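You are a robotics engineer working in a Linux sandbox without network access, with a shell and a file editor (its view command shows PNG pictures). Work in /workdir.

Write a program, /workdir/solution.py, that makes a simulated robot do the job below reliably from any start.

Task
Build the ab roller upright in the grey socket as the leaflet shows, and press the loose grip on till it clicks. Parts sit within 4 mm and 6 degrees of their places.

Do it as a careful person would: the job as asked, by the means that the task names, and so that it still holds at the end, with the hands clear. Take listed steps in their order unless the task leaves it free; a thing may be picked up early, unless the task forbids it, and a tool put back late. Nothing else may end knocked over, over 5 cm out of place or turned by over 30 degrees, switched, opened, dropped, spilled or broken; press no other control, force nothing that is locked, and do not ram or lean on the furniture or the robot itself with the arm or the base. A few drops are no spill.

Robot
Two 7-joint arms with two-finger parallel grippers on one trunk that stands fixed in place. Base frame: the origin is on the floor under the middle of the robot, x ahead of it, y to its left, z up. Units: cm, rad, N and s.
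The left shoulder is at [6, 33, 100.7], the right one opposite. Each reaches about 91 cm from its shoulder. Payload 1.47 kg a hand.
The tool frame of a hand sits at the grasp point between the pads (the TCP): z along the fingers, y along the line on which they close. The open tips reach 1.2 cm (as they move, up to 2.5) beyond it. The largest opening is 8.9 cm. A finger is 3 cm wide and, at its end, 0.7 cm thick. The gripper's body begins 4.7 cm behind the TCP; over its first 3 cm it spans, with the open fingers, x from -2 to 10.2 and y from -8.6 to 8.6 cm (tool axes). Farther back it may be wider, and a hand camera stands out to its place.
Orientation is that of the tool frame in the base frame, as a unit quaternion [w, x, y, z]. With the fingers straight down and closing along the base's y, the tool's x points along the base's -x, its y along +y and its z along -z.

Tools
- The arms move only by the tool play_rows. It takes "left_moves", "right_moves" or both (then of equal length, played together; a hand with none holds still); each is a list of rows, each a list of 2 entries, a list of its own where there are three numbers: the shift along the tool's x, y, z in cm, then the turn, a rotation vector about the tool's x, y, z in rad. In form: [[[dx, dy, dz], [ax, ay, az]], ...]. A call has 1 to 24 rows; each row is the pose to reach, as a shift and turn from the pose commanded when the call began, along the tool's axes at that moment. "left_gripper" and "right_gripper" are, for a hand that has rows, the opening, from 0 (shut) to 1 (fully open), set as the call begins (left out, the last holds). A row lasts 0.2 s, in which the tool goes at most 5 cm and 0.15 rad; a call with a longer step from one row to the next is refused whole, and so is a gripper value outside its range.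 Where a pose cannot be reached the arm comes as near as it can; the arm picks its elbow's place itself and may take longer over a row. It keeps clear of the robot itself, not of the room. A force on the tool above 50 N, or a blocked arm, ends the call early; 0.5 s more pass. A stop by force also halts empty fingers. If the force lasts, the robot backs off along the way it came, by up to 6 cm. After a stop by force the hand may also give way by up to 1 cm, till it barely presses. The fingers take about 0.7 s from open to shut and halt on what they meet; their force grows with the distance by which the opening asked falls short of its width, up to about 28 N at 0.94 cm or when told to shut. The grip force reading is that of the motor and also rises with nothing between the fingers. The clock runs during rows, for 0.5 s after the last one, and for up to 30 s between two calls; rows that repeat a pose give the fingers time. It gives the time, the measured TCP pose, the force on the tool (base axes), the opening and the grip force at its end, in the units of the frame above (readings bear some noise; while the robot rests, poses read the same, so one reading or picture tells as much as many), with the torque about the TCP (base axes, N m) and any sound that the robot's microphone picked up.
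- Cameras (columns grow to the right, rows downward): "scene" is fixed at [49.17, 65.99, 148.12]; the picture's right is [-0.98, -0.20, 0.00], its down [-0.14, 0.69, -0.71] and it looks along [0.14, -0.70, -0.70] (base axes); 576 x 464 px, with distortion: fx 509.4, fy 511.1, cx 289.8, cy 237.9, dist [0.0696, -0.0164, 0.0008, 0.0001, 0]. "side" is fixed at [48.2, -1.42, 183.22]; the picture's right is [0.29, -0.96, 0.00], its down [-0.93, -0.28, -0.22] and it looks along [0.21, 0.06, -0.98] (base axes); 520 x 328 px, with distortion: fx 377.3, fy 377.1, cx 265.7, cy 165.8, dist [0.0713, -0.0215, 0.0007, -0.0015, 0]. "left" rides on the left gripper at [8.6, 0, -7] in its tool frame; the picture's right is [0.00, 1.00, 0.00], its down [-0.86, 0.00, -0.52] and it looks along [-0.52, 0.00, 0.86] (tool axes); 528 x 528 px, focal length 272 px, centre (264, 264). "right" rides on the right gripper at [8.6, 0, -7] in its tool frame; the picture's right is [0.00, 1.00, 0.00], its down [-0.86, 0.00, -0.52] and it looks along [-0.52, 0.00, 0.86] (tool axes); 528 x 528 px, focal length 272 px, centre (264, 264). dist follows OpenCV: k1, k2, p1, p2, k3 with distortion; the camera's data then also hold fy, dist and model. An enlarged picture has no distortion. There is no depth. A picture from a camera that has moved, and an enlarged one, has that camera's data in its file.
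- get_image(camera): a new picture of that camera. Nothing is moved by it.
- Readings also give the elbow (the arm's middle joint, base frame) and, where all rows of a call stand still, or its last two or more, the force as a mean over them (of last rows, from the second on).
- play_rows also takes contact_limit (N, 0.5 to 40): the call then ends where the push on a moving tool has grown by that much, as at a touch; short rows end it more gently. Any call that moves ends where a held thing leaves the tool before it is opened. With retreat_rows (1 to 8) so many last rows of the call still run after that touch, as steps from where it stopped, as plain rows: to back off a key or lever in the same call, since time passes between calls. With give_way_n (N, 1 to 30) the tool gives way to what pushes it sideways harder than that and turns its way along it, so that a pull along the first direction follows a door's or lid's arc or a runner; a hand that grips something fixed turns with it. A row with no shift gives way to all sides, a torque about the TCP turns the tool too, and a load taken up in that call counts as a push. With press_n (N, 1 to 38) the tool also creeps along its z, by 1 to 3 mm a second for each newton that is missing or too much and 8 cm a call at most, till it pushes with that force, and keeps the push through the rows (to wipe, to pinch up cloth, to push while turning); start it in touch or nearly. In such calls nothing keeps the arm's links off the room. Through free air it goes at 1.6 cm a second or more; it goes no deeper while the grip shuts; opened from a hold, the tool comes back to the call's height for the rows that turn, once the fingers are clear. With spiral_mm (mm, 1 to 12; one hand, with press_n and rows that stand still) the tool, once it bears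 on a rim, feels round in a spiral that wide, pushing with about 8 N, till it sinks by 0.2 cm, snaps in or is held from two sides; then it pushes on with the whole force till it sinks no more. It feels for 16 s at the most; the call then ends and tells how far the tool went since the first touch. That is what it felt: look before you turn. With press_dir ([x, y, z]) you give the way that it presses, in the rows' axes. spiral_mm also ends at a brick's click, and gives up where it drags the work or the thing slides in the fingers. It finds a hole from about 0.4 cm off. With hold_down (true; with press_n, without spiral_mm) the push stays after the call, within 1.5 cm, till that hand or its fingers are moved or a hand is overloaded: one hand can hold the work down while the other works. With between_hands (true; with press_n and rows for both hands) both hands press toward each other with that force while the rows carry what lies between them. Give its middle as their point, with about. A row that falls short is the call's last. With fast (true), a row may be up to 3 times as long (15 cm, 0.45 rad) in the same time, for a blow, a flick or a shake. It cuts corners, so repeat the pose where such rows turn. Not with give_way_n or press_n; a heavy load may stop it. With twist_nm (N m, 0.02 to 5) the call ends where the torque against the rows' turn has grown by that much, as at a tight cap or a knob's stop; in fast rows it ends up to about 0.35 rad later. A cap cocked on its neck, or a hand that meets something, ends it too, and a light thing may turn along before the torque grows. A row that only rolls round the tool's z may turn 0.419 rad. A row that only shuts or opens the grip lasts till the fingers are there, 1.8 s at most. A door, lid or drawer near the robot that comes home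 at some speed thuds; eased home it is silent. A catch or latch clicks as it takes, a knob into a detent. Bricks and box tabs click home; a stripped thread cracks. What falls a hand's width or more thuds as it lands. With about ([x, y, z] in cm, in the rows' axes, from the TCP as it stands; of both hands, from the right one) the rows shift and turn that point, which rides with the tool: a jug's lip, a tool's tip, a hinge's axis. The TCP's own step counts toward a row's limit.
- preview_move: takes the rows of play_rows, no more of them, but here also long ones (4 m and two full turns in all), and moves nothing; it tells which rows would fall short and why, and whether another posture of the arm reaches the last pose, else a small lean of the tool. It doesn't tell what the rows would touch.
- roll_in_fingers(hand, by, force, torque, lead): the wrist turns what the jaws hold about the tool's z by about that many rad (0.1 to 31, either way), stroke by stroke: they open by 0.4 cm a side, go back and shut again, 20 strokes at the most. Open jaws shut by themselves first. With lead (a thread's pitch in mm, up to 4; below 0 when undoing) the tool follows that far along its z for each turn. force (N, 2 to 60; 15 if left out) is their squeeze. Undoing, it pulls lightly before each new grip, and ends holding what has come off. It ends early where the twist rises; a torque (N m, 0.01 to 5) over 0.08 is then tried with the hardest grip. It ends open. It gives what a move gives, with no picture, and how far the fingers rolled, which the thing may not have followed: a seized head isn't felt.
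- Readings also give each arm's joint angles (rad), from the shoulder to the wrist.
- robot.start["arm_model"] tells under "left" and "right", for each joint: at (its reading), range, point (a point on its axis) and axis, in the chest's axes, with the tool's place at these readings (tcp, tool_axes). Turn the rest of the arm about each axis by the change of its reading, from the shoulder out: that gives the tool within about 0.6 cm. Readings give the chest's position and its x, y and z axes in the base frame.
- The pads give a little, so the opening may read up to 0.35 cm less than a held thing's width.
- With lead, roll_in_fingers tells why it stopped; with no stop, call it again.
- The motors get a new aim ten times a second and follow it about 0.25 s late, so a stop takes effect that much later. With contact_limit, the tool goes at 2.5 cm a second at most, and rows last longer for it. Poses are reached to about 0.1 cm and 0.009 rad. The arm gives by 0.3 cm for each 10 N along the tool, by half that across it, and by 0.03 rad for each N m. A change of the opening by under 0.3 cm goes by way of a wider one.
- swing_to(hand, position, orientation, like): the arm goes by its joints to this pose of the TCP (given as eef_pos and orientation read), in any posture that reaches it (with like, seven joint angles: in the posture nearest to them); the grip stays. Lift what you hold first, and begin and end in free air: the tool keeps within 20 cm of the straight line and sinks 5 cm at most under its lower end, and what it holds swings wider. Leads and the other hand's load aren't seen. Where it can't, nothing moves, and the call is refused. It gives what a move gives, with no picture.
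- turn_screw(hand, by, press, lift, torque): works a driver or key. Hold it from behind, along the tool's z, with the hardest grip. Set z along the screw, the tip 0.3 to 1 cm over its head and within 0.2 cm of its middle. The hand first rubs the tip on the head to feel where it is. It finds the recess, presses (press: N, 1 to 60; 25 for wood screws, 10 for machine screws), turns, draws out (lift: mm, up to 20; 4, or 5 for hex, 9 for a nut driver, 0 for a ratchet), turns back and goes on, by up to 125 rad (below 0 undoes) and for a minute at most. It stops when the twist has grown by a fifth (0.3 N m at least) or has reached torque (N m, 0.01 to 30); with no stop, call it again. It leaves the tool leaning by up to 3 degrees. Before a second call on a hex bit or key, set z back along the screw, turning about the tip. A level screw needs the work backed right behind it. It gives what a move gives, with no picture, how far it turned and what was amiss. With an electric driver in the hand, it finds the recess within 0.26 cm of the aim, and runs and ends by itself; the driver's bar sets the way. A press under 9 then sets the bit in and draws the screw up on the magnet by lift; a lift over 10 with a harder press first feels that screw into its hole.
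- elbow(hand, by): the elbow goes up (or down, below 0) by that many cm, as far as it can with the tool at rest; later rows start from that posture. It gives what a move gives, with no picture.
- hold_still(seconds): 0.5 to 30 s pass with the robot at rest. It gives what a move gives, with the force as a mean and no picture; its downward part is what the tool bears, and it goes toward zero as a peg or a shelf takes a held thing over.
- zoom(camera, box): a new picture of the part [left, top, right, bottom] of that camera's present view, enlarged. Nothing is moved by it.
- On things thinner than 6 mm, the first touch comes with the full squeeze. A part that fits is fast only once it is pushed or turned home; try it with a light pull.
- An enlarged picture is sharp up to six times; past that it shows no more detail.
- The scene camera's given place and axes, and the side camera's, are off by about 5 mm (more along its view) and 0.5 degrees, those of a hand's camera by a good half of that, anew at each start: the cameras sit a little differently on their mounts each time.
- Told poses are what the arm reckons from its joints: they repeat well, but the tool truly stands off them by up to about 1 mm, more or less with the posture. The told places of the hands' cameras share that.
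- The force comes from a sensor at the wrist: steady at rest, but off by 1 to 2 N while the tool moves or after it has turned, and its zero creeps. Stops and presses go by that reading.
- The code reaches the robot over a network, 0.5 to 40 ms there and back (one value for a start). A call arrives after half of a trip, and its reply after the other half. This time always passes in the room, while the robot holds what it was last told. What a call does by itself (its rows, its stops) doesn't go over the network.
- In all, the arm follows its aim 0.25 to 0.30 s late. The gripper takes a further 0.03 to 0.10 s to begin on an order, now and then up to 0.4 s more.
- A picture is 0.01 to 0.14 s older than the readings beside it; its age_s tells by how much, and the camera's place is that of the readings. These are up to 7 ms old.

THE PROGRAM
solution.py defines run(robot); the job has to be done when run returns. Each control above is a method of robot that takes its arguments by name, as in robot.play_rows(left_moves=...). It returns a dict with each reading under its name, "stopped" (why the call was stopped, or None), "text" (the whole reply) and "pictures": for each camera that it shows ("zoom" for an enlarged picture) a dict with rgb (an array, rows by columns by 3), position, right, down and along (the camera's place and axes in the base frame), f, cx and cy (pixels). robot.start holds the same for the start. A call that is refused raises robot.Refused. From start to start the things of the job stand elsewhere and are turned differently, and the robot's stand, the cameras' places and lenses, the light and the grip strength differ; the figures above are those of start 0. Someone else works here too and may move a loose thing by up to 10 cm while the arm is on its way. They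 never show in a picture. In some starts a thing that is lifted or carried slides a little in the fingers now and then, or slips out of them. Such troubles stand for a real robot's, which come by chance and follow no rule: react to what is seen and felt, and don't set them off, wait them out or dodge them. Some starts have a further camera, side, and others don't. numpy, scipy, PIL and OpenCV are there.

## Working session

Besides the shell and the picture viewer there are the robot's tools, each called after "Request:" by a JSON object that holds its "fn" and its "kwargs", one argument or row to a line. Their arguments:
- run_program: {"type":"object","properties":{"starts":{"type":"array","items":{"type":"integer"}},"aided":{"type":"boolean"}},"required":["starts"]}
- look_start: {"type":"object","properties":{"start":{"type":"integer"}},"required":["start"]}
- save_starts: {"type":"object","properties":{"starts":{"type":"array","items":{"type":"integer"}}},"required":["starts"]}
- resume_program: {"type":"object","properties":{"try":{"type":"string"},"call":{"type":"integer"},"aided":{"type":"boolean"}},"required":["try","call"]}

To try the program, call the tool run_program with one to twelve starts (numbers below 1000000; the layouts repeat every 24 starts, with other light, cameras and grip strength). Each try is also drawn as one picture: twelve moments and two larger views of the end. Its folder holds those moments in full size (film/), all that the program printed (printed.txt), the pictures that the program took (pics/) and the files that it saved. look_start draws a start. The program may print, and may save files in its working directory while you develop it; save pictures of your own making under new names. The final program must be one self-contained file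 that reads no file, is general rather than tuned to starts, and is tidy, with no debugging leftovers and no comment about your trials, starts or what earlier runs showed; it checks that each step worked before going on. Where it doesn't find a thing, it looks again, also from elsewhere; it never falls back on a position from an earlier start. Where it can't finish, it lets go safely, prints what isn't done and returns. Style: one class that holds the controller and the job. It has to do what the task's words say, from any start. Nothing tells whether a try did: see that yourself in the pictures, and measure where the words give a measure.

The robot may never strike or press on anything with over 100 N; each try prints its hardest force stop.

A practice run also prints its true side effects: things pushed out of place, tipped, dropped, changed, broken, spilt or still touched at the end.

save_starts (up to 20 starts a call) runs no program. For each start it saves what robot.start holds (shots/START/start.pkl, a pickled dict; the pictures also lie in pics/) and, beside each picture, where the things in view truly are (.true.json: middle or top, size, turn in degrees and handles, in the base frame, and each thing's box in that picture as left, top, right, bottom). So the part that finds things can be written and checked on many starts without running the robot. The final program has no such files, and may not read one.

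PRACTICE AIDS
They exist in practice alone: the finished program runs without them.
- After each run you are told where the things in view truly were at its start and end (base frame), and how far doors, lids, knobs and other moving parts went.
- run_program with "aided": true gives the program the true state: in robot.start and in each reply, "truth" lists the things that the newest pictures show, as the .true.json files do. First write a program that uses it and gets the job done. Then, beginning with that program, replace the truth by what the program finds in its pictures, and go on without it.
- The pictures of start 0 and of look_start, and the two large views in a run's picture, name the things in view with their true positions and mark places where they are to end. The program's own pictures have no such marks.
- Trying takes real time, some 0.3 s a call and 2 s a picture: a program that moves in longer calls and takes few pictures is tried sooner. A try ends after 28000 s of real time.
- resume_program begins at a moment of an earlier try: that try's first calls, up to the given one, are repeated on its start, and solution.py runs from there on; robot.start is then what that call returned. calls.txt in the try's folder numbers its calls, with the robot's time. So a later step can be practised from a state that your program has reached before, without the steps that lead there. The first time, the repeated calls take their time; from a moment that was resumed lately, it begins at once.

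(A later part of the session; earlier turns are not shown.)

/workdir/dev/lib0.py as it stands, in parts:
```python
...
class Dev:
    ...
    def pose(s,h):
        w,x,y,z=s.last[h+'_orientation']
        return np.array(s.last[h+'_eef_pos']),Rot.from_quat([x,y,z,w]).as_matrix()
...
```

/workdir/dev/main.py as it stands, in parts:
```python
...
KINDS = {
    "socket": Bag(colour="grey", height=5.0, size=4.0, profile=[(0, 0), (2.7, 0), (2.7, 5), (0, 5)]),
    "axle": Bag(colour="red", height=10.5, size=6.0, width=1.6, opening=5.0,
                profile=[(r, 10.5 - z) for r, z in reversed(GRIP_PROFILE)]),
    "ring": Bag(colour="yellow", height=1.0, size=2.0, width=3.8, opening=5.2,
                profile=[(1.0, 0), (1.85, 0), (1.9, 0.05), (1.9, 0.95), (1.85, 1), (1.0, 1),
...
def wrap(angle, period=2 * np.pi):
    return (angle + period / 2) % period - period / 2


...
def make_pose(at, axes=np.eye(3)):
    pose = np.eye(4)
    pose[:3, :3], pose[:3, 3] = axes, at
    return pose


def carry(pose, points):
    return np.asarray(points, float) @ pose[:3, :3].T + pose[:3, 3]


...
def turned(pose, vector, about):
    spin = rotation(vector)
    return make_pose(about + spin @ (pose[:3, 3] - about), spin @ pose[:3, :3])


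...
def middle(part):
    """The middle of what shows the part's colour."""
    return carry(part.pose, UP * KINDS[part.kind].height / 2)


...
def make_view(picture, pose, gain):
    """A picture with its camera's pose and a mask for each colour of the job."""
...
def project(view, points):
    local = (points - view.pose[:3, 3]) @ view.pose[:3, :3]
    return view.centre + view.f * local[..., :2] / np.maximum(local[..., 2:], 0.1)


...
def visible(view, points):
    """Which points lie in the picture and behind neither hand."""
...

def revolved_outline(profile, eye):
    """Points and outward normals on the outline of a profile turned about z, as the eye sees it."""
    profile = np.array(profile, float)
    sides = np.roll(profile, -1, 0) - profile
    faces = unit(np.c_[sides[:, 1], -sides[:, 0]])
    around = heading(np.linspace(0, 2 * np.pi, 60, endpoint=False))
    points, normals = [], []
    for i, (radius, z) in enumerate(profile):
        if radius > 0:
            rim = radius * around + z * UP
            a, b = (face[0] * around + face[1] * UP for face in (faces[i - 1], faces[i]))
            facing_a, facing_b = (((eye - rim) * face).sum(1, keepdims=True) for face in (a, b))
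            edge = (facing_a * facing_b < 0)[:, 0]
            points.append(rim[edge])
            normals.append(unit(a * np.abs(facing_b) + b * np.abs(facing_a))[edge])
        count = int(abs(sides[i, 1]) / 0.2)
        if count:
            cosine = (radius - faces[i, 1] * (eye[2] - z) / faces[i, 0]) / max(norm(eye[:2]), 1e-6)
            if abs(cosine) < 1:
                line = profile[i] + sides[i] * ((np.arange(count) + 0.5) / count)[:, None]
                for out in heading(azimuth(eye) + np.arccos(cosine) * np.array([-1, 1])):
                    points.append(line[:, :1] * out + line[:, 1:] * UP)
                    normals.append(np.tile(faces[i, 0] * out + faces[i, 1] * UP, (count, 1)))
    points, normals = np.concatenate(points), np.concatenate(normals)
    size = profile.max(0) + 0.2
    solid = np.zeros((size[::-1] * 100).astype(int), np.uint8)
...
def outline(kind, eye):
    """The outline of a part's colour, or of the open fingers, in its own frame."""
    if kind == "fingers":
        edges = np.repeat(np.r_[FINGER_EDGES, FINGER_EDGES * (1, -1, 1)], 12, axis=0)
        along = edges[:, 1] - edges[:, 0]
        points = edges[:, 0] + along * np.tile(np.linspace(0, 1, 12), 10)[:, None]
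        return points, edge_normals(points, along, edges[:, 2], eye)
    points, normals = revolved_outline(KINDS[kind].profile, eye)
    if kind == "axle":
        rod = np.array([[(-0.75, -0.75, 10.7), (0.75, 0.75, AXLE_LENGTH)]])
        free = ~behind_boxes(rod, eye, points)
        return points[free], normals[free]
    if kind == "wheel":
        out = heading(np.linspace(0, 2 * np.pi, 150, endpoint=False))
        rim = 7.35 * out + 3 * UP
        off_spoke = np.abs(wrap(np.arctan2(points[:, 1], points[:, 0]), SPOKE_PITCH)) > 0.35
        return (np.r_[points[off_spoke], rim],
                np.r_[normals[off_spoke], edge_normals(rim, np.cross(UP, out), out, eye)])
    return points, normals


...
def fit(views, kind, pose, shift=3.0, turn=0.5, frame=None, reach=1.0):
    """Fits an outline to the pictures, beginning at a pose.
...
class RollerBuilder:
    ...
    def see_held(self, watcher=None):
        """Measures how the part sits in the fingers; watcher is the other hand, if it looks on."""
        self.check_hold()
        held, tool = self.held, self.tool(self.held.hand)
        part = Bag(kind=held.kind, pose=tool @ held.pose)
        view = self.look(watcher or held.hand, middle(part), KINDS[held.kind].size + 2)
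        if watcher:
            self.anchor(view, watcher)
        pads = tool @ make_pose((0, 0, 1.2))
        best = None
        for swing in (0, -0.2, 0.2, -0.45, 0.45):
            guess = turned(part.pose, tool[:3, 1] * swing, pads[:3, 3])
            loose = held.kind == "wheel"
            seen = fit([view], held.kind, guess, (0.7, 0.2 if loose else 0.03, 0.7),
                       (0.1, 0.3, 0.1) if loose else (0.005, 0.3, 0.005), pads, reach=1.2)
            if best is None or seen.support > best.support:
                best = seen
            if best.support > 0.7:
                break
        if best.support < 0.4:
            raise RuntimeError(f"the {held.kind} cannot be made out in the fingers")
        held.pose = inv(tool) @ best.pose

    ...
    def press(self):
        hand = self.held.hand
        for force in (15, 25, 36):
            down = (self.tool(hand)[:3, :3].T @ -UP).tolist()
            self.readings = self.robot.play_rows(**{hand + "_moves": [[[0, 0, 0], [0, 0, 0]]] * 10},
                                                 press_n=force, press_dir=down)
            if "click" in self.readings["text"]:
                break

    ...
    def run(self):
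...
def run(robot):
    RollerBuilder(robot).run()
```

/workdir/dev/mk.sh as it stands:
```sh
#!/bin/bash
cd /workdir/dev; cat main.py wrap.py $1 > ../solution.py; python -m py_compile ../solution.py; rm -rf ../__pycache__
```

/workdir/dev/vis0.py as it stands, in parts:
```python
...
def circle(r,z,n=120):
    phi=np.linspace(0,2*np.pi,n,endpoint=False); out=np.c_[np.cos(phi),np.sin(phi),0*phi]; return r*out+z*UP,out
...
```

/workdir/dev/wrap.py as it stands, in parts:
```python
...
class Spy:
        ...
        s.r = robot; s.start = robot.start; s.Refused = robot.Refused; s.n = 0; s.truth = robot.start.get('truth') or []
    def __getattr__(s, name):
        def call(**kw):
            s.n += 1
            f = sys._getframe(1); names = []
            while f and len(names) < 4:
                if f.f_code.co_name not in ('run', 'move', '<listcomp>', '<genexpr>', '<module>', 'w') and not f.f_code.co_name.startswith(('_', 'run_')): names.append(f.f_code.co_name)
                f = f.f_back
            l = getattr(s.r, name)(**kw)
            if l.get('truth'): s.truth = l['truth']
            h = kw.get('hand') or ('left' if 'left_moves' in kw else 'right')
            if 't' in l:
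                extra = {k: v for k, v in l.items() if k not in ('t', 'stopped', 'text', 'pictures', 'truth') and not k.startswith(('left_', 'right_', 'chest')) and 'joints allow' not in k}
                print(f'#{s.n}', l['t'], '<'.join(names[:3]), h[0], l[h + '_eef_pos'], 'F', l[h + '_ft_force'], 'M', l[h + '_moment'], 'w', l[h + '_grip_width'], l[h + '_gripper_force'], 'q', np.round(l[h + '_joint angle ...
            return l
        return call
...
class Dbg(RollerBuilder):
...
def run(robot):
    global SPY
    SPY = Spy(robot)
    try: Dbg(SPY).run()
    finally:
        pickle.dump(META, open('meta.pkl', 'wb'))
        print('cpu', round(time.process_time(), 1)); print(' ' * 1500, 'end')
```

View /tmp/m.png

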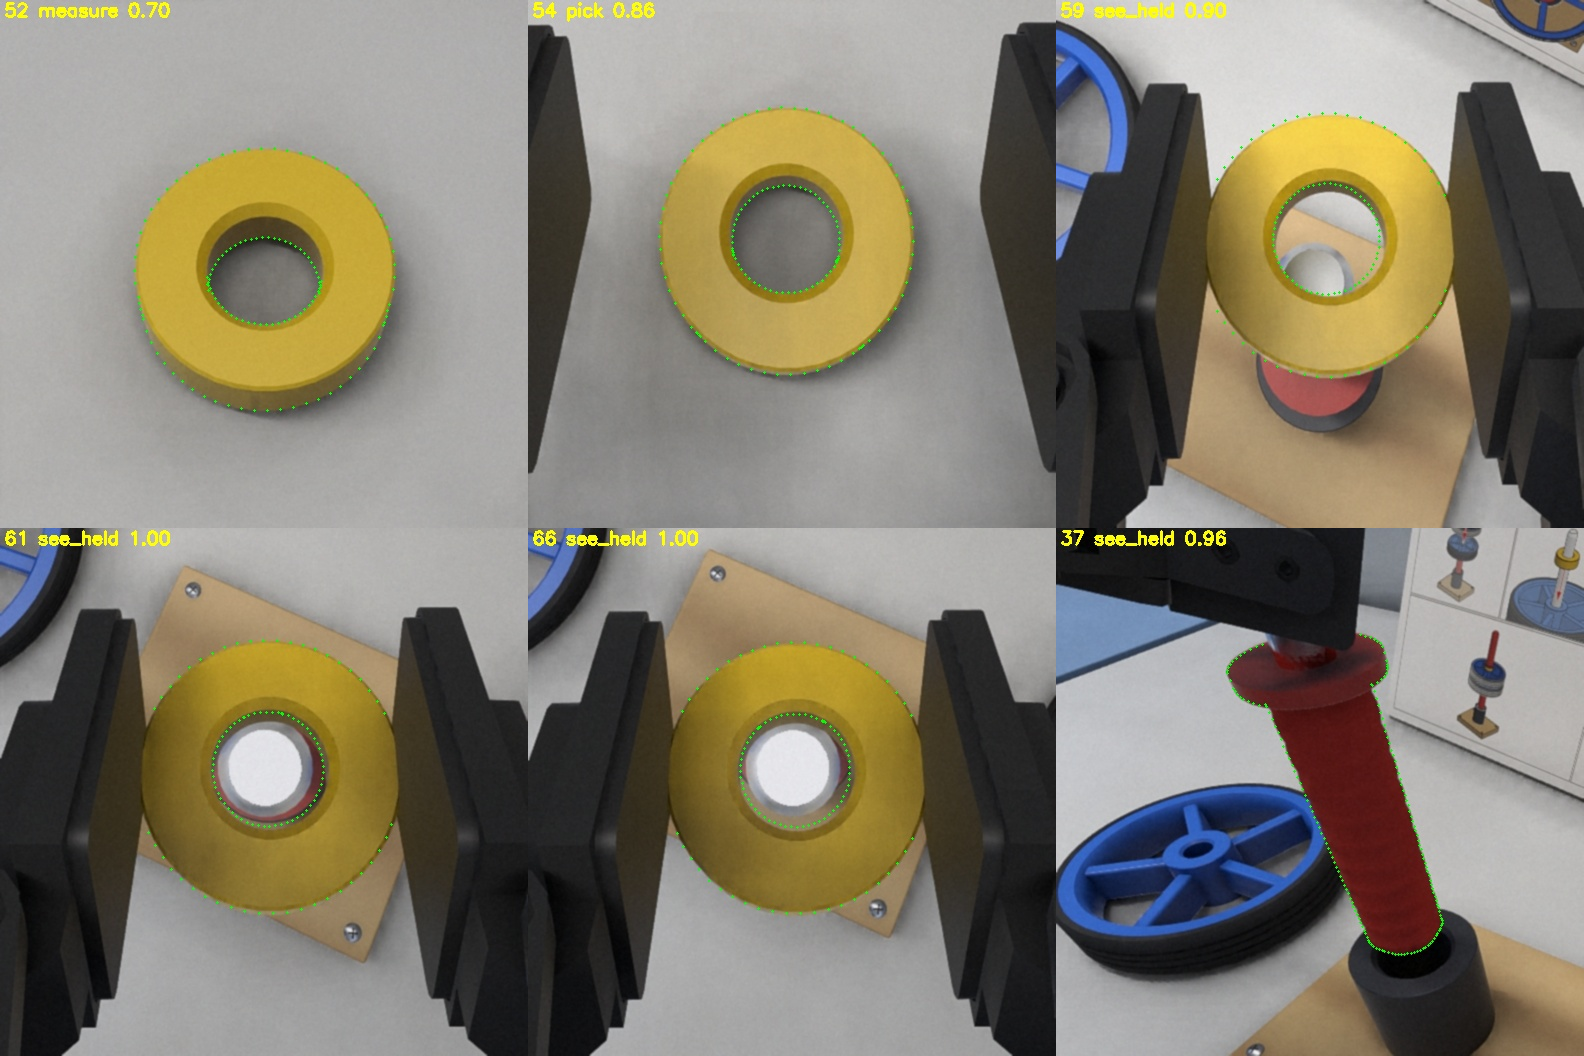

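```bash
cd /workdir && python - <<'E'
import re
s=open('dev/main.py').read()
s=s.replace('''def revolved_outline(profile, eye):
    """Points and outward normals on the outline of a profile turned about z, as the eye sees it."""
''','''def revolved_outline(profile, eye, glossy):
    """Points and outward normals on the outline of a profile turned about z, as the eye sees it.

    A glossy wall loses its colour at a grazing view, so its edge is left out.
    """
''')
s=s.replace('''            edge = (facing_a * facing_b < 0)[:, 0]
''','''            edge = (facing_a * facing_b < 0)[:, 0]
            if glossy:
                grazing = np.maximum(facing_a, facing_b)[:, 0] / norm(eye - rim, axis=1)
                wall = np.where(facing_a[:, 0] > 0, norm(sides[i - 1]), norm(sides[i]))
                edge &= (grazing > 0.5) | (grazing * wall < 0.05)
''')
s=s.replace('revolved_outline(KINDS[kind].profile, eye)','revolved_outline(KINDS[kind].profile, eye, glossy=kind == "ring")')
open('dev/main.py','w').write(s)
E
cat > dev/off.py <<'E'
"""offline helpers: load a view of a run"""
import sys,pickle,glob,cv2,numpy as np
sys.path.insert(0,'/workdir/dev')
sys.dont_write_bytecode=True
from main import *
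np.set_printoptions(precision=2,suppress=True,linewidth=200)
def load(run,n):
    d=glob.glob(f'/workdir/runs/{run:03d}_*')[0]
    m=pickle.load(open(d+'/meta.pkl','rb'))[n]
    f=glob.glob(f'{d}/pics/{n:03d}_*.png')[0]
    v=make_view(dict(rgb=cv2.imread(f)[...,::-1],f=m['f'],cx=m['centre'][0]+.5,cy=m['centre'][1]+.5),m['pose'],m['gain'])
    v.hands=m['hands']; return v,m
def tool(m,h):
    w,x,y,z=m['readings'][h+'_orientation']
    return make_pose(m['readings'][h+'_eef_pos'],Rotation.from_quat([x,y,z,w]).as_matrix())
def draw(v,p,name):
    im=(v.rgb.clip(0,1)*255).astype(np.uint8)[...,::-1].copy()
    for q in (p if isinstance(p,list) else [p]):
        pts=carry(q.pose,outline(q.kind,carry(inv(q.pose),v.eye))[0])
        for u in project(v,pts[visible(v,pts)]): cv2.circle(im,tuple(np.round(u).astype(int).tolist()),1,(0,255,0),-1)
    cv2.imwrite(name,im)
E
cat > /tmp/a.py <<'E'
import sys; sys.path.insert(0,'/workdir/dev')
from off import *
for n in (59,61,66,71,86):
    v,m=load(7,n); T=tool(m,'right'); h=m['held']
    pads=T@make_pose((0,0,1.2))
    for sw in (0,-.2,.2):
        g=turned(T@h.pose,T[:3,1]*sw,pads[:3,3])
        p=fit([v],'ring',g,(.7,.03,.7),(.005,.3,.005),pads,reach=1.2)
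        print(n,sw,middle(p),p.pose[:3,2]*57.3,round(p.support,2),[ (t['centre'],t['tilt']) for t in m['truth'] if 'ring' in t['name']][:1])
E
python /tmp/a.py
```

```text
59 0 [ 71.1   -6.29 105.01] [ 0.22  0.11 57.3 ] 0.0 [([71.1, -6.3, 105.0], 0)]
59 -0.2 [ 70.83  -6.41 105.05] [10.67  4.62 56.11] 0.0 [([71.1, -6.3, 105.0], 0)]
59 0.2 [ 71.37  -6.17 105.02] [-10.23  -4.41  56.21] 0.0 [([71.1, -6.3, 105.0], 0)]Traceback (most recent call last):
  File "/tmp/a.py", line 4, in <module>
    v,m=load(7,n); T=tool(m,'right'); h=m['held']
        ~~~~^^^^^
  File "/workdir/dev/off.py", line 10, in load
    f=glob.glob(f'{d}/pics/{n:03d}_*.png')[0]
      ~~~~~~~~~~~~~~~~~~~~~~~~~~~~~~~~~~~~^^^
IndexError: list index out of range
```

```bash
cd /workdir && ls runs/007_start0/pics | tr '\n' ' '; head -12 runs/007_start0/calls.txt
```

```text
000_left.json 000_left.png 000_right.json 000_right.png 000_scene.json 000_scene.png 000_side.json 000_side.png 008_left.json 008_left.png 010_right.json 010_right.png 011_left.json 011_left.png 012_right.json 012_right.png 016_left.json 016_left.png 017_zoom.json 017_zoom.png 021_right.json 021_right.png 022_zoom.json 022_zoom.png 025_left.json 025_left.png 026_right.json 026_right.png 027_left.json 027_left.png 028_right.json 028_right.png 030_left.json 030_left.png 032_zoom.json 032_zoom.png 035_zoom.json 035_zoom.png 043_zoom.json 043_zoom.png 045_zoom.json 045_zoom.png 059_left.json 059_left.png 060_right.json 060_right.png 063_right.json 063_right.png 065_zoom.json 065_zoom.png 067_zoom.json 067_zoom.png 074_zoom.json 074_zoom.png 076_zoom.json 076_zoom.png 082_zoom.json 082_zoom.png 088_zoom.json 088_zoom.png 094_zoom.json 094_zoom.png 100_zoom.json 100_zoom.png 106_zoom.json 106_zoom.png 112_zoom.json 112_zoom.png 118_zoom.json 118_zoom.png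 1 3.8 s swing_to
2 5.2 s play_rows
3 8.9 s swing_to
4 10.2 s play_rows
5 12.4 s play_rows
6 12.4 s get_image
7 14.6 s play_rows
8 14.6 s get_image
9 14.7 s get_image
10 14.7 s get_image
11 17.1 s play_rows
12 20.6 s play_rows
```

```bash
cd /workdir && python - <<'E'
s=open('dev/off.py').read()
s=s.replace("""    f=glob.glob(f'{d}/pics/{n:03d}_*.png')[0]
""","""    calls=[int(l.split()[0]) for l in open(d+'/calls.txt') if 'get_image' in l or 'zoom' in l]
    pics=sorted((p for p in glob.glob(d+'/pics/*.png') if '/000_' not in p),key=lambda p:int(p.split('/')[-1].split('_')[0]))
    f=pics[calls.index(n)]
""")
open('dev/off.py','w').write(s)
E
python /tmp/a.py
```

```text
59 0 [ 71.19  -6.35 104.9 ] [-2.38 -0.82 57.24] 1.0 [([71.1, -6.3, 105.0], 0)]
59 -0.2 [ 71.18  -6.36 104.91] [-2.15 -0.71 57.26] 1.0 [([71.1, -6.3, 105.0], 0)]
59 0.2 [ 71.21  -6.33 104.83] [-7.11 -2.87 56.78] 0.99 [([71.1, -6.3, 105.0], 0)]
61 0 [ 71.05  -6.17 102.87] [-4.51 -2.42 57.07] 1.0 [([70.9, -6.1, 103.0], 13)]
61 -0.2 [ 70.99  -6.2  102.87] [ 9.56  3.92 56.36] 1.0 [([70.9, -6.1, 103.0], 13)]
61 0.2 [ 71.06  -6.17 102.95] [-7.68 -3.83 56.65] 1.0 [([70.9, -6.1, 103.0], 13)]
66 0 [ 71.1   -6.16 102.9 ] [-3.96 -1.99 57.13] 1.0 [([71.0, -6.1, 103.0], 15)]
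66 -0.2 [ 71.04  -6.19 102.88] [11.5   4.82 55.93] 1.0 [([71.0, -6.1, 103.0], 15)]
66 0.2 [ 71.1   -6.16 102.89] [-2.24 -1.23 57.24] 1.0 [([71.0, -6.1, 103.0], 15)]
71 0 [ 71.36  -6.17 102.96] [-4.22 -1.73 57.12] 1.0 [([71.2, -6.1, 103.0], 16)]
71 -0.2 [ 71.29  -6.2  102.93] [12.02  5.39 55.76] 1.0 [([71.2, -6.1, 103.0], 16)]
71 0.2 [ 71.36  -6.17 102.98] [-5.11 -2.12 57.03] 1.0 [([71.2, -6.1, 103.0], 16)]
86 0 [ 70.67  -6.13 102.91] [-3.38 -1.57 57.18] 1.0 [([70.6, -6.1, 102.9], 16)]
86 -0.2 [ 70.6   -6.16 102.88] [11.91  5.16 55.81] 1.0 [([70.6, -6.1, 102.9], 16)]
86 0.2 [ 70.67  -6.13 102.89] [-1.66 -0.82 57.27] 1.0 [([70.6, -6.1, 102.9], 16)]
```

```bash
cd /workdir && python - <<'E'
s=open('dev/main.py').read()
s=s.replace("for swing in (0, -0.2, 0.2, -0.45, 0.45):","for swing in (0, -0.2, 0.2, -0.45, 0.45):",1)
s=s.replace("(0.1, 0.3, 0.1) if loose else (0.005, 0.3, 0.005), pads, reach=1.2)","(0.1, 0.3, 0.1) if loose else (0.005, 0.01 if held.kind == 'ring' else 0.3, 0.005), pads, reach=1.2)")
open('dev/main.py','w').write(s)
w=open('dev/wrap.py').read()
w=w.replace("""('STOP ' + l['stopped']) if l['stopped'] else '',""","""s.hold(l), ('STOP ' + l['stopped'][8:90]) if l['stopped'] else '',""")
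w=w.replace("""    def __getattr__(s, name):""","""    def hold(s, l):
        h = B.held
        if not h or not l.get('truth'): return ''
        w, x, y, z = l[h.hand + '_orientation']
        T = make_pose(l[h.hand + '_eef_pos'], Rotation.from_quat([x, y, z, w]).as_matrix())
        t = min((t for t in l['truth'] if t['name'].endswith(h.kind)), key=lambda t: norm(T[:3, 3] - t['centre']), default=None)
        return f"IN {carry(inv(T), t['centre']).round(1)} tilt {t['tilt']}" if t else ''
    def __getattr__(s, name):""")
w=w.replace("""    global SPY
    SPY = Spy(robot)
    try: Dbg(SPY).run()""","""    global SPY, B
    SPY = Spy(robot); B = Dbg(SPY)
    try: B.run()""")
w=w.replace(""" 'q', np.round(l[h + '_joint angles'], 1).tolist(),""","")
open('dev/wrap.py','w').write(w)
E
dev/mk.sh
```

```text
(no output)
```

Request:
{"fn": "run_program", "kwargs": {
  "starts": [0],
  "aided": true
}}

```text
start 0: the program ran to its end; ended at 323 s after 181 calls; force stops 0; side effects: none; picture: runs/008_start0/film.png
truly, at the start (base frame, cm): roller axle middle [55.4, 19.6, 77.5], turned 2.0 degrees; spacer ring middle [56.7, -18.0, 74.5], turned -51.0 degrees; roller wheel middle [73.7, 14.3, 75.5], turned -157.0 degrees; roller wheel middle [75.7, -24.6, 75.5], turned -41.0 degrees; spacer ring middle [54.3, -25.4, 74.5], turned -73.0 degrees; roller grip middle [54.2, -41.6, 79.2], turned -93.0 degrees; axle rest middle [55.4, 21.6, 75.7], turned -88.0 degrees
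truly, at the end (base frame, cm): roller axle middle [71.0, -6.0, 88.5], turned -23.0 degrees; spacer ring middle [70.9, -6.0, 86.5], turned -47.0 degrees; roller wheel middle [71.0, -6.0, 91.5], turned -162.0 degrees; roller wheel middle [71.0, -6.0, 88.5], turned -18.0 degrees; spacer ring middle [71.0, -6.0, 93.5], turned -59.0 degrees; roller grip middle [71.0, -6.0, 99.3], turned -59.0 degrees; axle rest middle [55.4, 21.7, 75.7], turned -88.0 degrees
build_in<build_in r [70.52, -6.26, 101.39] F [-1.1, -0.7, 23.7] M [-0.02, 0.09, 0.01] w 2.95 27.5 IN [-1.6 -0.1  1.4] tilt 0  
#173 308.0 press<build_in<build_in r [70.65, -6.16, 101.32] F [-1.4, -1.2, 35.7] M [-0.05, -0.04, -0.01] w 2.92 27.8 IN [-1.6 -0.2  1.3] tilt 0  
#174 310.6 set_fingers<let_go<build_in r [70.68, -6.18, 101.34] F [-0.1, 0.3, -0.1] M [-0.01, -0.01, -0.04] w 6.05 0.0   
#175 313.0 let_go<build_in<build_in r [64.05, -9.13, 101.47] F [-0.1, 0.2, -0.4] M [0.01, -0.05, -0.04] w 6.05 0.0   
#176 315.8 travel<go_home<survey l [44.0, 29.03, 106.95] F [-0.1, -1.1, -0.3] M [0.09, -0.04, 0.1] w 8.89 0.0   
#177 319.9 travel<go_home<survey r [43.86, -28.9, 107.03] F [-0.4, -0.3, -0.4] M [0.04, -0.08, 0.03] w 6.05 0.0   
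#178 321.4 go_home<survey<survey r [44.03, -29.02, 106.96] F [-0.3, 0.0, -0.1] M [0.0, -0.03, 0.0] w 6.05 0.0   
#179 323.2 set_fingers<go_home<survey r [44.02, -29.02, 106.95] F [0.0, 0.2, -0.3] M [-0.02, -0.02, -0.01] w 8.89 0.0   
   survey 
cpu 11.9
                                                                                                                                                                                                                                                                                                                                                                                                                                                                                                                                                                                                                                                                                                                                                                                                                                                                                                                                                                                                                                                                                                                                                                                                                                                                                                                                                                                                                                                                                                                                                             end
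```

```bash
cd /workdir && sed -n '/===== ring/,$p' runs/008_start0/printed.txt | grep -v "go_home\|aim_camera" | sed 's/<build_in//g' | cut -c1-200
```

```text
===== ring
   survey ring [ 56.72 -17.9   73.37] 1.00; ring [ 54.23 -25.41  73.44] 1.00; grip [ 54.11 -41.81  79.09] 1.00; wheel [73.21 14.54 75.87] 0.88; wheel [ 74.93 -24.81  75.87] 0.83
   fit measure ring pic 52 [ 56.74 -18.14  74.42] z [-0.5  -1.08 57.29] yaw 0 sup 1.00 err [ 0.04 -0.14 -0.08] tilt 0 yaw -51.0
   fit measure ring pic 52 [ 56.72 -18.14  74.5 ] z [ 0.  -0.  57.3] yaw 0 sup 1.00 err [ 0.02 -0.14 -0.  ] tilt 0 yaw -51.0
#53 84.9 travel<pick r [55.74, -18.42, 78.98] F [0.0, 0.0, 0.5] M [0.01, 0.02, 0.01] w 5.18 0.1   
   fit pick ring pic 54 [ 56.74 -18.15  74.5 ] z [-0.  -0.  57.3] yaw 0 sup 1.00 err [ 0.04 -0.15 -0.  ] tilt 0 yaw -51.0
#55 86.9 pick r [55.8, -18.36, 76.53] F [-0.2, -0.2, 0.0] M [0.01, -0.01, 0.01] w 5.18 0.0   
#56 88.5 set_fingers<pick r [55.8, -18.36, 76.53] F [-0.2, -0.2, 0.2] M [0.01, 0.01, 0.02] w 3.74 27.8   
#57 90.4 pick r [55.84, -18.51, 81.65] F [0.3, -0.2, -0.1] M [0.02, 0.03, 0.05] w 3.74 28.0 IN [-1.3 -0.1  1.9] tilt 0  
#58 94.0 travel<thread r [55.76, -18.39, 107.13] F [0.3, -0.5, -0.5] M [0.04, -0.01, 0.06] w 3.74 27.6 IN [-1.3 -0.   1.9] tilt 0  
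#59 97.7 travel<thread r [70.07, -6.36, 107.16] F [-0.1, -0.3, -0.4] M [0.04, -0.04, 0.02] w 3.74 28.3 IN [-1.3 -0.1  1.9] tilt 0  
   fit see_held ring pic 60 [ 71.    -6.   105.03] z [ 0.06 -0.43 57.3 ] yaw 5 sup 1.00 err [ 0.1  -0.1  -0.07] tilt 0 yaw -46.0
#61 99.3 thread r [70.06, -6.55, 105.06] F [-0.1, -0.4, -0.1] M [0.03, -0.01, 0.05] w 3.74 28.3 IN [-1.3 -0.1  1.9] tilt 0  
   fit see_held ring pic 62 [ 70.99  -6.2  102.93] z [-0.14  0.01 57.3 ] yaw 5 sup 1.00 err [ 0.09 -0.1  -0.07] tilt 0 yaw -46.0
#63 100.4 thread r [70.11, -6.54, 104.74] F [-0.2, -0.1, 0.0] M [0.01, -0.03, -0.01] w 3.74 27.5 IN [-1.2 -0.1  1.9] tilt 0  
#64 104.0 thread r [70.03, -6.46, 102.58] F [0.5, -0.3, -0.1] M [0.02, 0.03, 0.06] w 3.74 28.5 IN [-1.3 -0.1  1.9] tilt 0  
#65 107.3 lower r [70.06, -6.54, 96.63] F [-0.3, 0.0, -0.2] M [0.01, -0.04, 0.0] w 3.74 27.6 IN [-1.3 -0.1  1.9] tilt 1  
#66 110.7 lower r [70.09, -6.47, 90.57] F [0.2, 0.2, 0.3] M [-0.03, 0.07, 0.0] w 3.74 27.8 IN [-1.2 -0.1  1.9] tilt 0  
#67 112.1 lower r [70.12, -6.49, 89.19] F [0.3, -0.1, -0.2] M [0.02, 0.01, 0.04] w 3.74 27.8 IN [-1.3 -0.1  1.9] tilt 0  
#68 114.7 lower r [70.05, -6.47, 88.61] F [0.3, 0.5, 0.9] M [0.0, -0.08, -0.04] w 3.74 27.6 IN [-1.3 -0.1  1.9] tilt 0 STOP in row 8 (right hand): the force on the tool changed by as much as was asked
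#69 116.3 set_fingers<let_go r [70.05, -6.47, 88.62] F [-0.2, 0.3, -0.6] M [0.0, -0.09, -0.05] w 5.15 0.0   
#70 118.7 let_go r [63.45, -9.05, 91.44] F [0.0, 0.2, 0.0] M [-0.02, -0.01, -0.02] w 5.15 0.0   
===== wheel
   survey ring [ 54.32 -25.37  73.5 ] 1.00; grip [ 54.17 -41.76  79.09] 1.00; wheel [73.21 14.54 75.89] 0.88; wheel [ 75.02 -24.75  75.96] 0.83
   fit measure wheel pic 79 [ 75.6  -24.8   75.43] z [ 0.73  0.27 57.29] yaw 31 sup 0.92 err [-0.1  -0.2  -0.07] tilt 0 yaw -41.0
   fit measure wheel pic 79 [ 75.61 -24.8   75.5 ] z [ 0.   0.  57.3] yaw 31 sup 0.90 err [-0.09 -0.2  -0.  ] tilt 0 yaw -41.0
#80 133.6 travel<pick r [76.7, -31.94, 81.26] F [0.0, 0.7, -0.4] M [-0.08, -0.03, -0.04] w 3.6 0.0   
   fit pick wheel pic 81 [ 75.67 -24.81  75.5 ] z [ 0.   0.  57.3] yaw 31 sup 0.67 err [-0.03 -0.21 -0.  ] tilt 0 yaw -41.0
#82 136.4 pick r [76.83, -31.84, 77.22] F [0.4, -0.5, 0.4] M [0.06, 0.08, 0.04] w 3.6 0.0   
#83 138.2 set_fingers<pick r [76.83, -31.84, 77.21] F [0.2, -0.7, 0.1] M [0.05, 0.02, 0.05] w 1.84 28.2   
#84 139.9 pick r [76.67, -32.02, 82.19] F [0.2, -0.5, -1.9] M [-0.04, -0.01, 0.04] w 1.84 27.8 IN [-0.3 -7.2  1.7] tilt 0  
#85 145.4 travel<thread r [74.95, -12.23, 107.82] F [0.2, -0.6, -1.4] M [-0.03, -0.01, 0.04] w 1.84 27.4 IN [-0.4 -7.2  1.8] tilt 1  
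   fit see_held wheel pic 86 [ 71.2   -6.19 106.1 ] z [ 2.9  -0.51 57.22] yaw 54 sup 0.83 err [ 0.   -0.09  0.  ] tilt 1 yaw -18.0
#87 147.0 thread r [74.72, -12.17, 105.82] F [0.1, -0.3, -1.5] M [-0.07, -0.03, 0.01] w 1.84 27.7 IN [-0.4 -7.1  1.8] tilt 2  
   fit see_held wheel pic 88 [ 70.99  -6.19 103.87] z [ 0.34  0.28 57.3 ] yaw 54 sup 0.84 err [-0.01 -0.09 -0.03] tilt 2 yaw -18.0
#89 148.1 thread r [74.7, -12.14, 105.62] F [0.0, -0.6, -1.5] M [-0.01, -0.06, 0.03] w 1.84 27.9 IN [-0.3 -7.2  1.8] tilt 3  
#90 151.7 thread r [74.66, -12.18, 103.39] F [0.1, 0.3, -1.4] M [-0.15, -0.02, -0.01] w 1.84 28.0 IN [-0.3 -7.1  1.8] tilt 3  
#91 155.8 lower r [74.74, -12.15, 97.36] F [0.1, 0.0, -2.4] M [-0.14, -0.03, 0.01] w 1.84 27.9 IN [-0.3 -7.2  1.7] tilt 2  
#92 159.2 lower r [74.68, -12.15, 91.41] F [-0.1, 0.0, -1.7] M [-0.05, -0.05, 0.01] w 1.84 28.1 IN [-0.3 -7.2  1.8] tilt 2  
#93 159.9 lower r [74.65, -12.15, 90.99] F [-0.4, -0.2, -1.7] M [-0.08, -0.07, 0.01] w 1.84 28.0 IN [-0.3 -7.2  1.8] tilt 2  
#94 162.4 lower r [74.66, -12.21, 90.44] F [-0.3, 0.5, -0.8] M [-0.09, -0.02, -0.02] w 1.84 27.7 IN [-0.3 -7.2  1.7] tilt 2 STOP in row 8 (right hand): the force on the tool changed by as much as was 
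#95 164.8 set_fingers<let_go r [74.67, -12.19, 90.36] F [-0.4, 0.4, 0.0] M [-0.05, -0.06, -0.04] w 3.6 0.1   
#96 167.8 let_go r [68.82, -15.99, 96.3] F [-0.2, 0.0, 0.4] M [-0.02, 0.01, -0.01] w 3.6 0.2   
===== wheel
   survey ring [ 54.32 -25.42  73.52] 1.00; grip [ 54.16 -41.81  79.09] 1.00; wheel [73.18 14.55 75.91] 0.88
   fit measure wheel pic 105 [73.63 14.35 75.38] z [ 0.47 -0.09 57.3 ] yaw -13 sup 0.82 err [-0.07  0.05 -0.12] tilt 0 yaw -157.0
   fit measure wheel pic 105 [73.63 14.35 75.5 ] z [ 0.  -0.  57.3] yaw -13 sup 0.71 err [-0.07  0.05 -0.  ] tilt 0 yaw -157.0
#106 180.9 travel<pick l [69.42, 8.47, 81.32] F [0.8, 0.8, -0.7] M [-0.15, 0.04, -0.13] w 3.56 0.0   
   fit pick wheel pic 107 [73.69 14.31 75.5 ] z [ 0.   0.  57.3] yaw -13 sup 0.89 err [-0.01  0.01 -0.  ] tilt 0 yaw -157.0
#108 183.7 pick l [69.65, 8.34, 77.09] F [-0.3, 0.3, -0.1] M [-0.04, -0.06, -0.02] w 3.56 0.1   
#109 185.5 set_fingers<pick l [69.63, 8.37, 77.2] F [-0.6, 0.4, 0.0] M [-0.08, -0.04, 0.0] w 1.84 27.6   
#110 187.3 pick l [69.56, 8.3, 82.09] F [0.0, 0.1, -2.1] M [-0.12, 0.05, -0.01] w 1.84 27.8 IN [-0.3 -7.   1.8] tilt 0  
#111 190.5 travel<thread l [69.61, 8.36, 107.69] F [-0.2, 0.0, -1.9] M [-0.09, 0.04, 0.02] w 1.84 27.6 IN [-0.4 -7.1  1.7] tilt 0  
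#112 193.5 travel<thread l [66.28, -11.47, 107.75] F [-0.5, 0.4, -1.4] M [-0.13, 0.04, -0.01] w 1.84 28.1 IN [-0.4 -7.1  1.8] tilt 0  
   fit see_held wheel pic 113 [ 70.91  -6.1  106.04] z [ 0.55 -2.11 57.26] yaw -19 sup 0.87 err [ 0.01 -0.    0.04] tilt 0 yaw -163.0
#114 195.1 thread l [66.34, -11.31, 105.81] F [0.4, 0.6, -1.8] M [-0.17, 0.12, -0.05] w 1.84 28.4 IN [-0.3 -7.   1.7] tilt 2  
   fit see_held wheel pic 115 [ 70.92  -5.94 103.98] z [-0.26 -0.35 57.3 ] yaw -18 sup 0.88 err [ 0.02  0.06 -0.02] tilt 2 yaw -162.0
#116 196.2 thread l [66.28, -11.31, 105.4] F [0.0, 0.4, -1.9] M [-0.13, 0.08, -0.02] w 1.84 28.0 IN [-0.4 -7.1  1.8] tilt 2  
#117 199.5 thread l [66.4, -11.39, 103.41] F [0.0, -0.4, -1.6] M [-0.02, 0.07, 0.05] w 1.84 27.9 IN [-0.4 -7.1  1.8] tilt 2  
#118 202.9 lower l [66.38, -11.34, 97.32] F [-0.4, 0.6, -1.7] M [-0.12, 0.04, 0.0] w 1.84 28.1 IN [-0.3 -7.   1.8] tilt 2  
#119 205.1 lower l [66.32, -11.33, 93.95] F [0.4, 0.5, -1.6] M [-0.13, 0.12, -0.03] w 1.84 28.1 IN [-0.3 -7.   1.7] tilt 2  
#120 207.5 lower l [66.36, -11.31, 93.4] F [-0.6, -0.1, -0.1] M [0.05, 0.0, 0.04] w 1.84 27.8 IN [-0.3 -7.1  1.7] tilt 2 STOP in row 8 (left hand): the force on the tool changed by as much as was aske
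#121 209.1 set_fingers<let_go l [66.36, -11.31, 93.4] F [-0.1, -0.7, -0.2] M [0.07, -0.02, 0.05] w 3.6 0.1   
#122 212.2 let_go l [60.93, -6.99, 99.39] F [0.0, 0.0, -0.3] M [-0.01, -0.01, 0.0] w 3.6 0.0   
===== ring
   survey ring [ 54.31 -25.42  73.51] 1.00; grip [ 54.15 -41.82  79.09] 1.00
   fit measure ring pic 130 [ 54.29 -25.46  74.44] z [-0.56 -1.34 57.28] yaw -0 sup 0.98 err [-0.01 -0.06 -0.06] tilt 0 yaw -73.0
   fit measure ring pic 130 [ 54.27 -25.47  74.5 ] z [ 0.  -0.  57.3] yaw -0 sup 0.98 err [-0.03 -0.07 -0.  ] tilt 0 yaw -73.0
#131 223.7 travel<pick r [53.34, -25.51, 78.91] F [-0.3, 0.2, -0.2] M [-0.02, -0.05, -0.03] w 5.15 0.0   
   fit pick ring pic 132 [ 54.29 -25.47  74.5 ] z [-0.  -0.  57.3] yaw -0 sup 1.00 err [-0.01 -0.07 -0.  ] tilt 0 yaw -73.0
#133 225.7 pick r [53.32, -25.65, 76.61] F [0.6, -0.1, -0.2] M [0.0, 0.03, 0.03] w 5.15 0.0   
#134 227.7 set_fingers<pick r [53.32, -25.66, 76.62] F [0.2, 0.0, -0.1] M [0.01, -0.01, 0.01] w 3.74 27.9   
#135 229.4 pick r [53.28, -25.65, 81.58] F [0.1, 0.1, -0.1] M [-0.01, 0.01, 0.0] w 3.74 27.7 IN [-1.3 -0.1  2. ] tilt 0  
#136 233.1 travel<thread r [54.6, -24.1, 107.17] F [0.1, -0.2, -0.2] M [0.01, 0.0, 0.02] w 3.74 28.2 IN [-1.3 -0.1  2. ] tilt 0  
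#137 238.5 travel<thread r [70.05, -6.62, 107.29] F [0.1, 0.1, 0.2] M [-0.01, 0.05, 0.0] w 3.74 27.2 IN [-1.3 -0.1  2.1] tilt 0  
   fit see_held ring pic 138 [ 71.01  -6.22 105.11] z [-0.13  0.23 57.3 ] yaw 13 sup 1.00 err [ 0.01 -0.12  0.01] tilt 0 yaw -60.0
#139 240.9 thread r [70.04, -6.54, 104.96] F [0.3, -0.2, 0.1] M [0.02, 0.05, 0.04] w 3.74 27.9 IN [-1.3 -0.1  2. ] tilt 0  
   fit see_held ring pic 140 [ 71.    -6.13 102.79] z [-0.15 -0.3  57.3 ] yaw 13 sup 1.00 err [ 0.   -0.13 -0.01] tilt 0 yaw -60.0
#141 242.0 thread r [70.05, -6.56, 104.82] F [0.2, -0.3, 0.3] M [0.0, 0.06, 0.04] w 3.74 27.6 IN [-1.3 -0.1  2. ] tilt 0  
#142 245.6 thread r [70.05, -6.55, 102.57] F [0.1, 0.2, -0.3] M [0.0, -0.02, -0.02] w 3.74 27.4 IN [-1.3 -0.2  2. ] tilt 1  
#143 248.9 lower r [70.06, -6.57, 96.61] F [0.2, 0.1, 0.3] M [-0.01, 0.07, 0.02] w 3.74 27.9 IN [-1.3 -0.1  1.9] tilt 0  
#144 251.9 lower r [70.08, -6.53, 95.66] F [-0.6, 0.1, 2.1] M [0.08, -0.07, -0.01] w 3.74 27.5 IN [-1.3 -0.2  2. ] tilt 0  
#145 253.4 set_fingers<let_go r [70.04, -6.53, 95.47] F [-0.5, 0.3, -0.3] M [-0.01, -0.08, -0.06] w 5.26 0.1   
#146 255.8 let_go r [63.5, -9.19, 98.34] F [-0.4, 0.3, -0.3] M [0.0, -0.07, -0.06] w 5.26 0.2   
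===== grip
   survey grip [ 54.17 -41.73  79.09] 1.00
   fit measure grip pic 155 [ 54.19 -41.73  79.2 ] z [-0.05  0.29 57.3 ] yaw -0 sup 0.96 err [-0.01 -0.13 -0.  ] tilt 0 yaw -93.0
   fit measure grip pic 155 [ 54.17 -41.73  79.25] z [-0.   0.  57.3] yaw -0 sup 0.90 err [-0.03 -0.13  0.05] tilt 0 yaw -93.0
#156 269.1 travel<pick r [53.69, -41.62, 88.28] F [-0.4, 0.4, -0.3] M [-0.04, -0.06, -0.04] w 6.01 0.0   
   fit pick grip pic 157 [ 54.15 -41.75  79.25] z [ 0.   0.  57.3] yaw -0 sup 1.00 err [-0.05 -0.15  0.05] tilt 0 yaw -93.0
#158 273.3 pick r [53.64, -41.67, 81.27] F [0.0, -0.6, -0.4] M [0.03, -0.05, 0.07] w 6.01 0.1   
#159 275.1 set_fingers<pick r [53.64, -41.65, 81.26] F [0.3, 0.2, -0.2] M [-0.03, -0.03, -0.02] w 2.95 27.5   
#160 277.0 pick r [53.64, -41.6, 86.32] F [0.1, -0.8, -1.1] M [0.03, -0.08, 0.11] w 2.95 27.4 IN [-1.5 -0.1  1.4] tilt 1  
#161 281.7 travel<thread r [56.15, -36.26, 115.2] F [0.1, -0.3, -0.4] M [0.0, 0.01, 0.04] w 2.95 27.2 IN [-1.6 -0.1  1.4] tilt 1  
#162 285.9 travel<thread r [70.45, -6.44, 111.75] F [-0.3, -0.4, -0.1] M [0.0, 0.0, 0.02] w 2.95 27.6 IN [-1.6 -0.1  1.4] tilt 0  
   fit see_held grip pic 164 [ 70.96  -6.24 109.69] z [-0.17  0.09 57.3 ] yaw 33 sup 0.99 err [ 0.06 -0.14 -0.01] tilt 0 yaw -60.0
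#165 290.4 thread r [70.47, -6.37, 109.76] F [0.1, -0.1, -0.5] M [0.02, -0.02, 0.0] w 2.95 27.4 IN [-1.6 -0.2  1.4] tilt 1  
   fit see_held grip pic 166 [ 70.97  -6.17 107.63] z [ 0.32  0.11 57.3 ] yaw 33 sup 1.00 err [ 0.07 -0.17 -0.07] tilt 1 yaw -60.0
#167 291.4 thread r [70.58, -6.3, 109.58] F [0.5, -0.4, -0.3] M [0.02, 0.03, 0.06] w 2.95 28.0 IN [-1.6 -0.2  1.4] tilt 0  
#168 295.2 thread r [70.47, -6.35, 107.31] F [-0.3, 0.2, -0.5] M [0.0, -0.04, -0.06] w 2.95 27.6 IN [-1.6 -0.1  1.4] tilt 0  
#169 298.2 lower r [70.53, -6.4, 101.9] F [0.7, -0.3, -0.2] M [-0.04, -0.04, 0.05] w 2.95 26.9 IN [-1.6 -0.2  1.5] tilt 1  
#170 300.3 lower r [70.46, -6.35, 101.53] F [-0.1, -0.6, 1.4] M [-0.01, -0.03, 0.01] w 2.95 27.6 IN [-1.6 -0.1  1.4] tilt 0 STOP in row 8 (right hand): the force on the tool changed by as much as was 
#171 302.8 press r [70.45, -6.34, 101.41] F [-0.8, -0.4, 14.6] M [-0.13, 0.2, -0.03] w 2.95 27.4 IN [-1.6 -0.1  1.4] tilt 0  EXTRA {'heard': 'snap'}
#172 305.4 press r [70.52, -6.26, 101.39] F [-1.1, -0.7, 23.7] M [-0.02, 0.09, 0.01] w 2.95 27.5 IN [-1.6 -0.1  1.4] tilt 0  
#173 308.0 press r [70.65, -6.16, 101.32] F [-1.4, -1.2, 35.7] M [-0.05, -0.04, -0.01] w 2.92 27.8 IN [-1.6 -0.2  1.3] tilt 0  
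#174 310.6 set_fingers<let_go r [70.68, -6.18, 101.34] F [-0.1, 0.3, -0.1] M [-0.01, -0.01, -0.04] w 6.05 0.0   
#175 313.0 let_go r [64.05, -9.13, 101.47] F [-0.1, 0.2, -0.4] M [0.01, -0.05, -0.04] w 6.05 0.0   
   survey 
cpu 11.9
                                                                                                                                                                                                        
```

View /workdir/runs/008_start0/film.png

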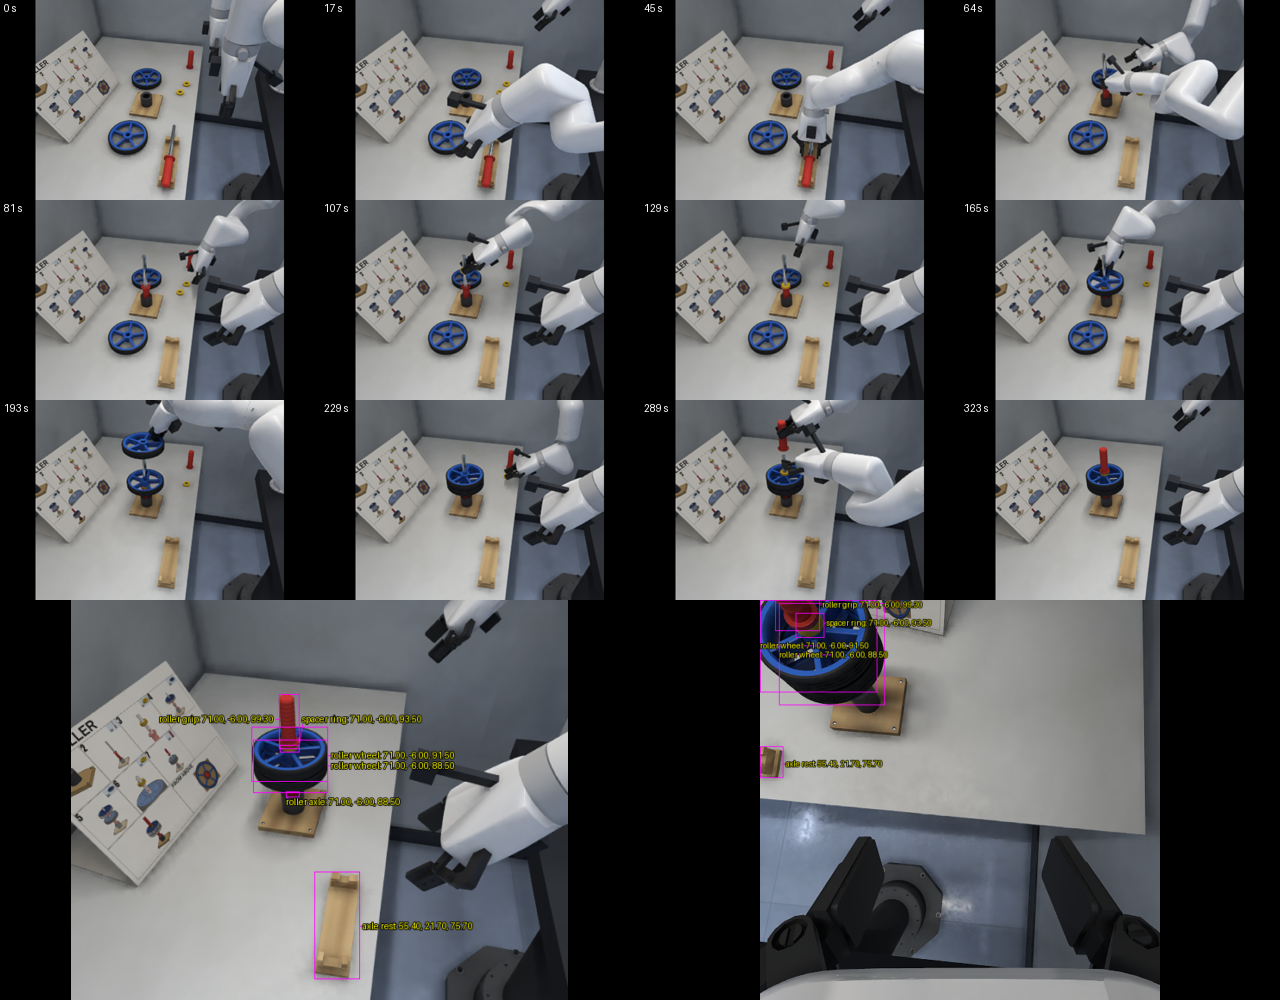

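```bash
cd /workdir && sed -i 's/if "click" in self.readings\["text"\]:/if self.readings.get("heard"):/' dev/main.py && dev/mk.sh
```

```text
(no output)
```

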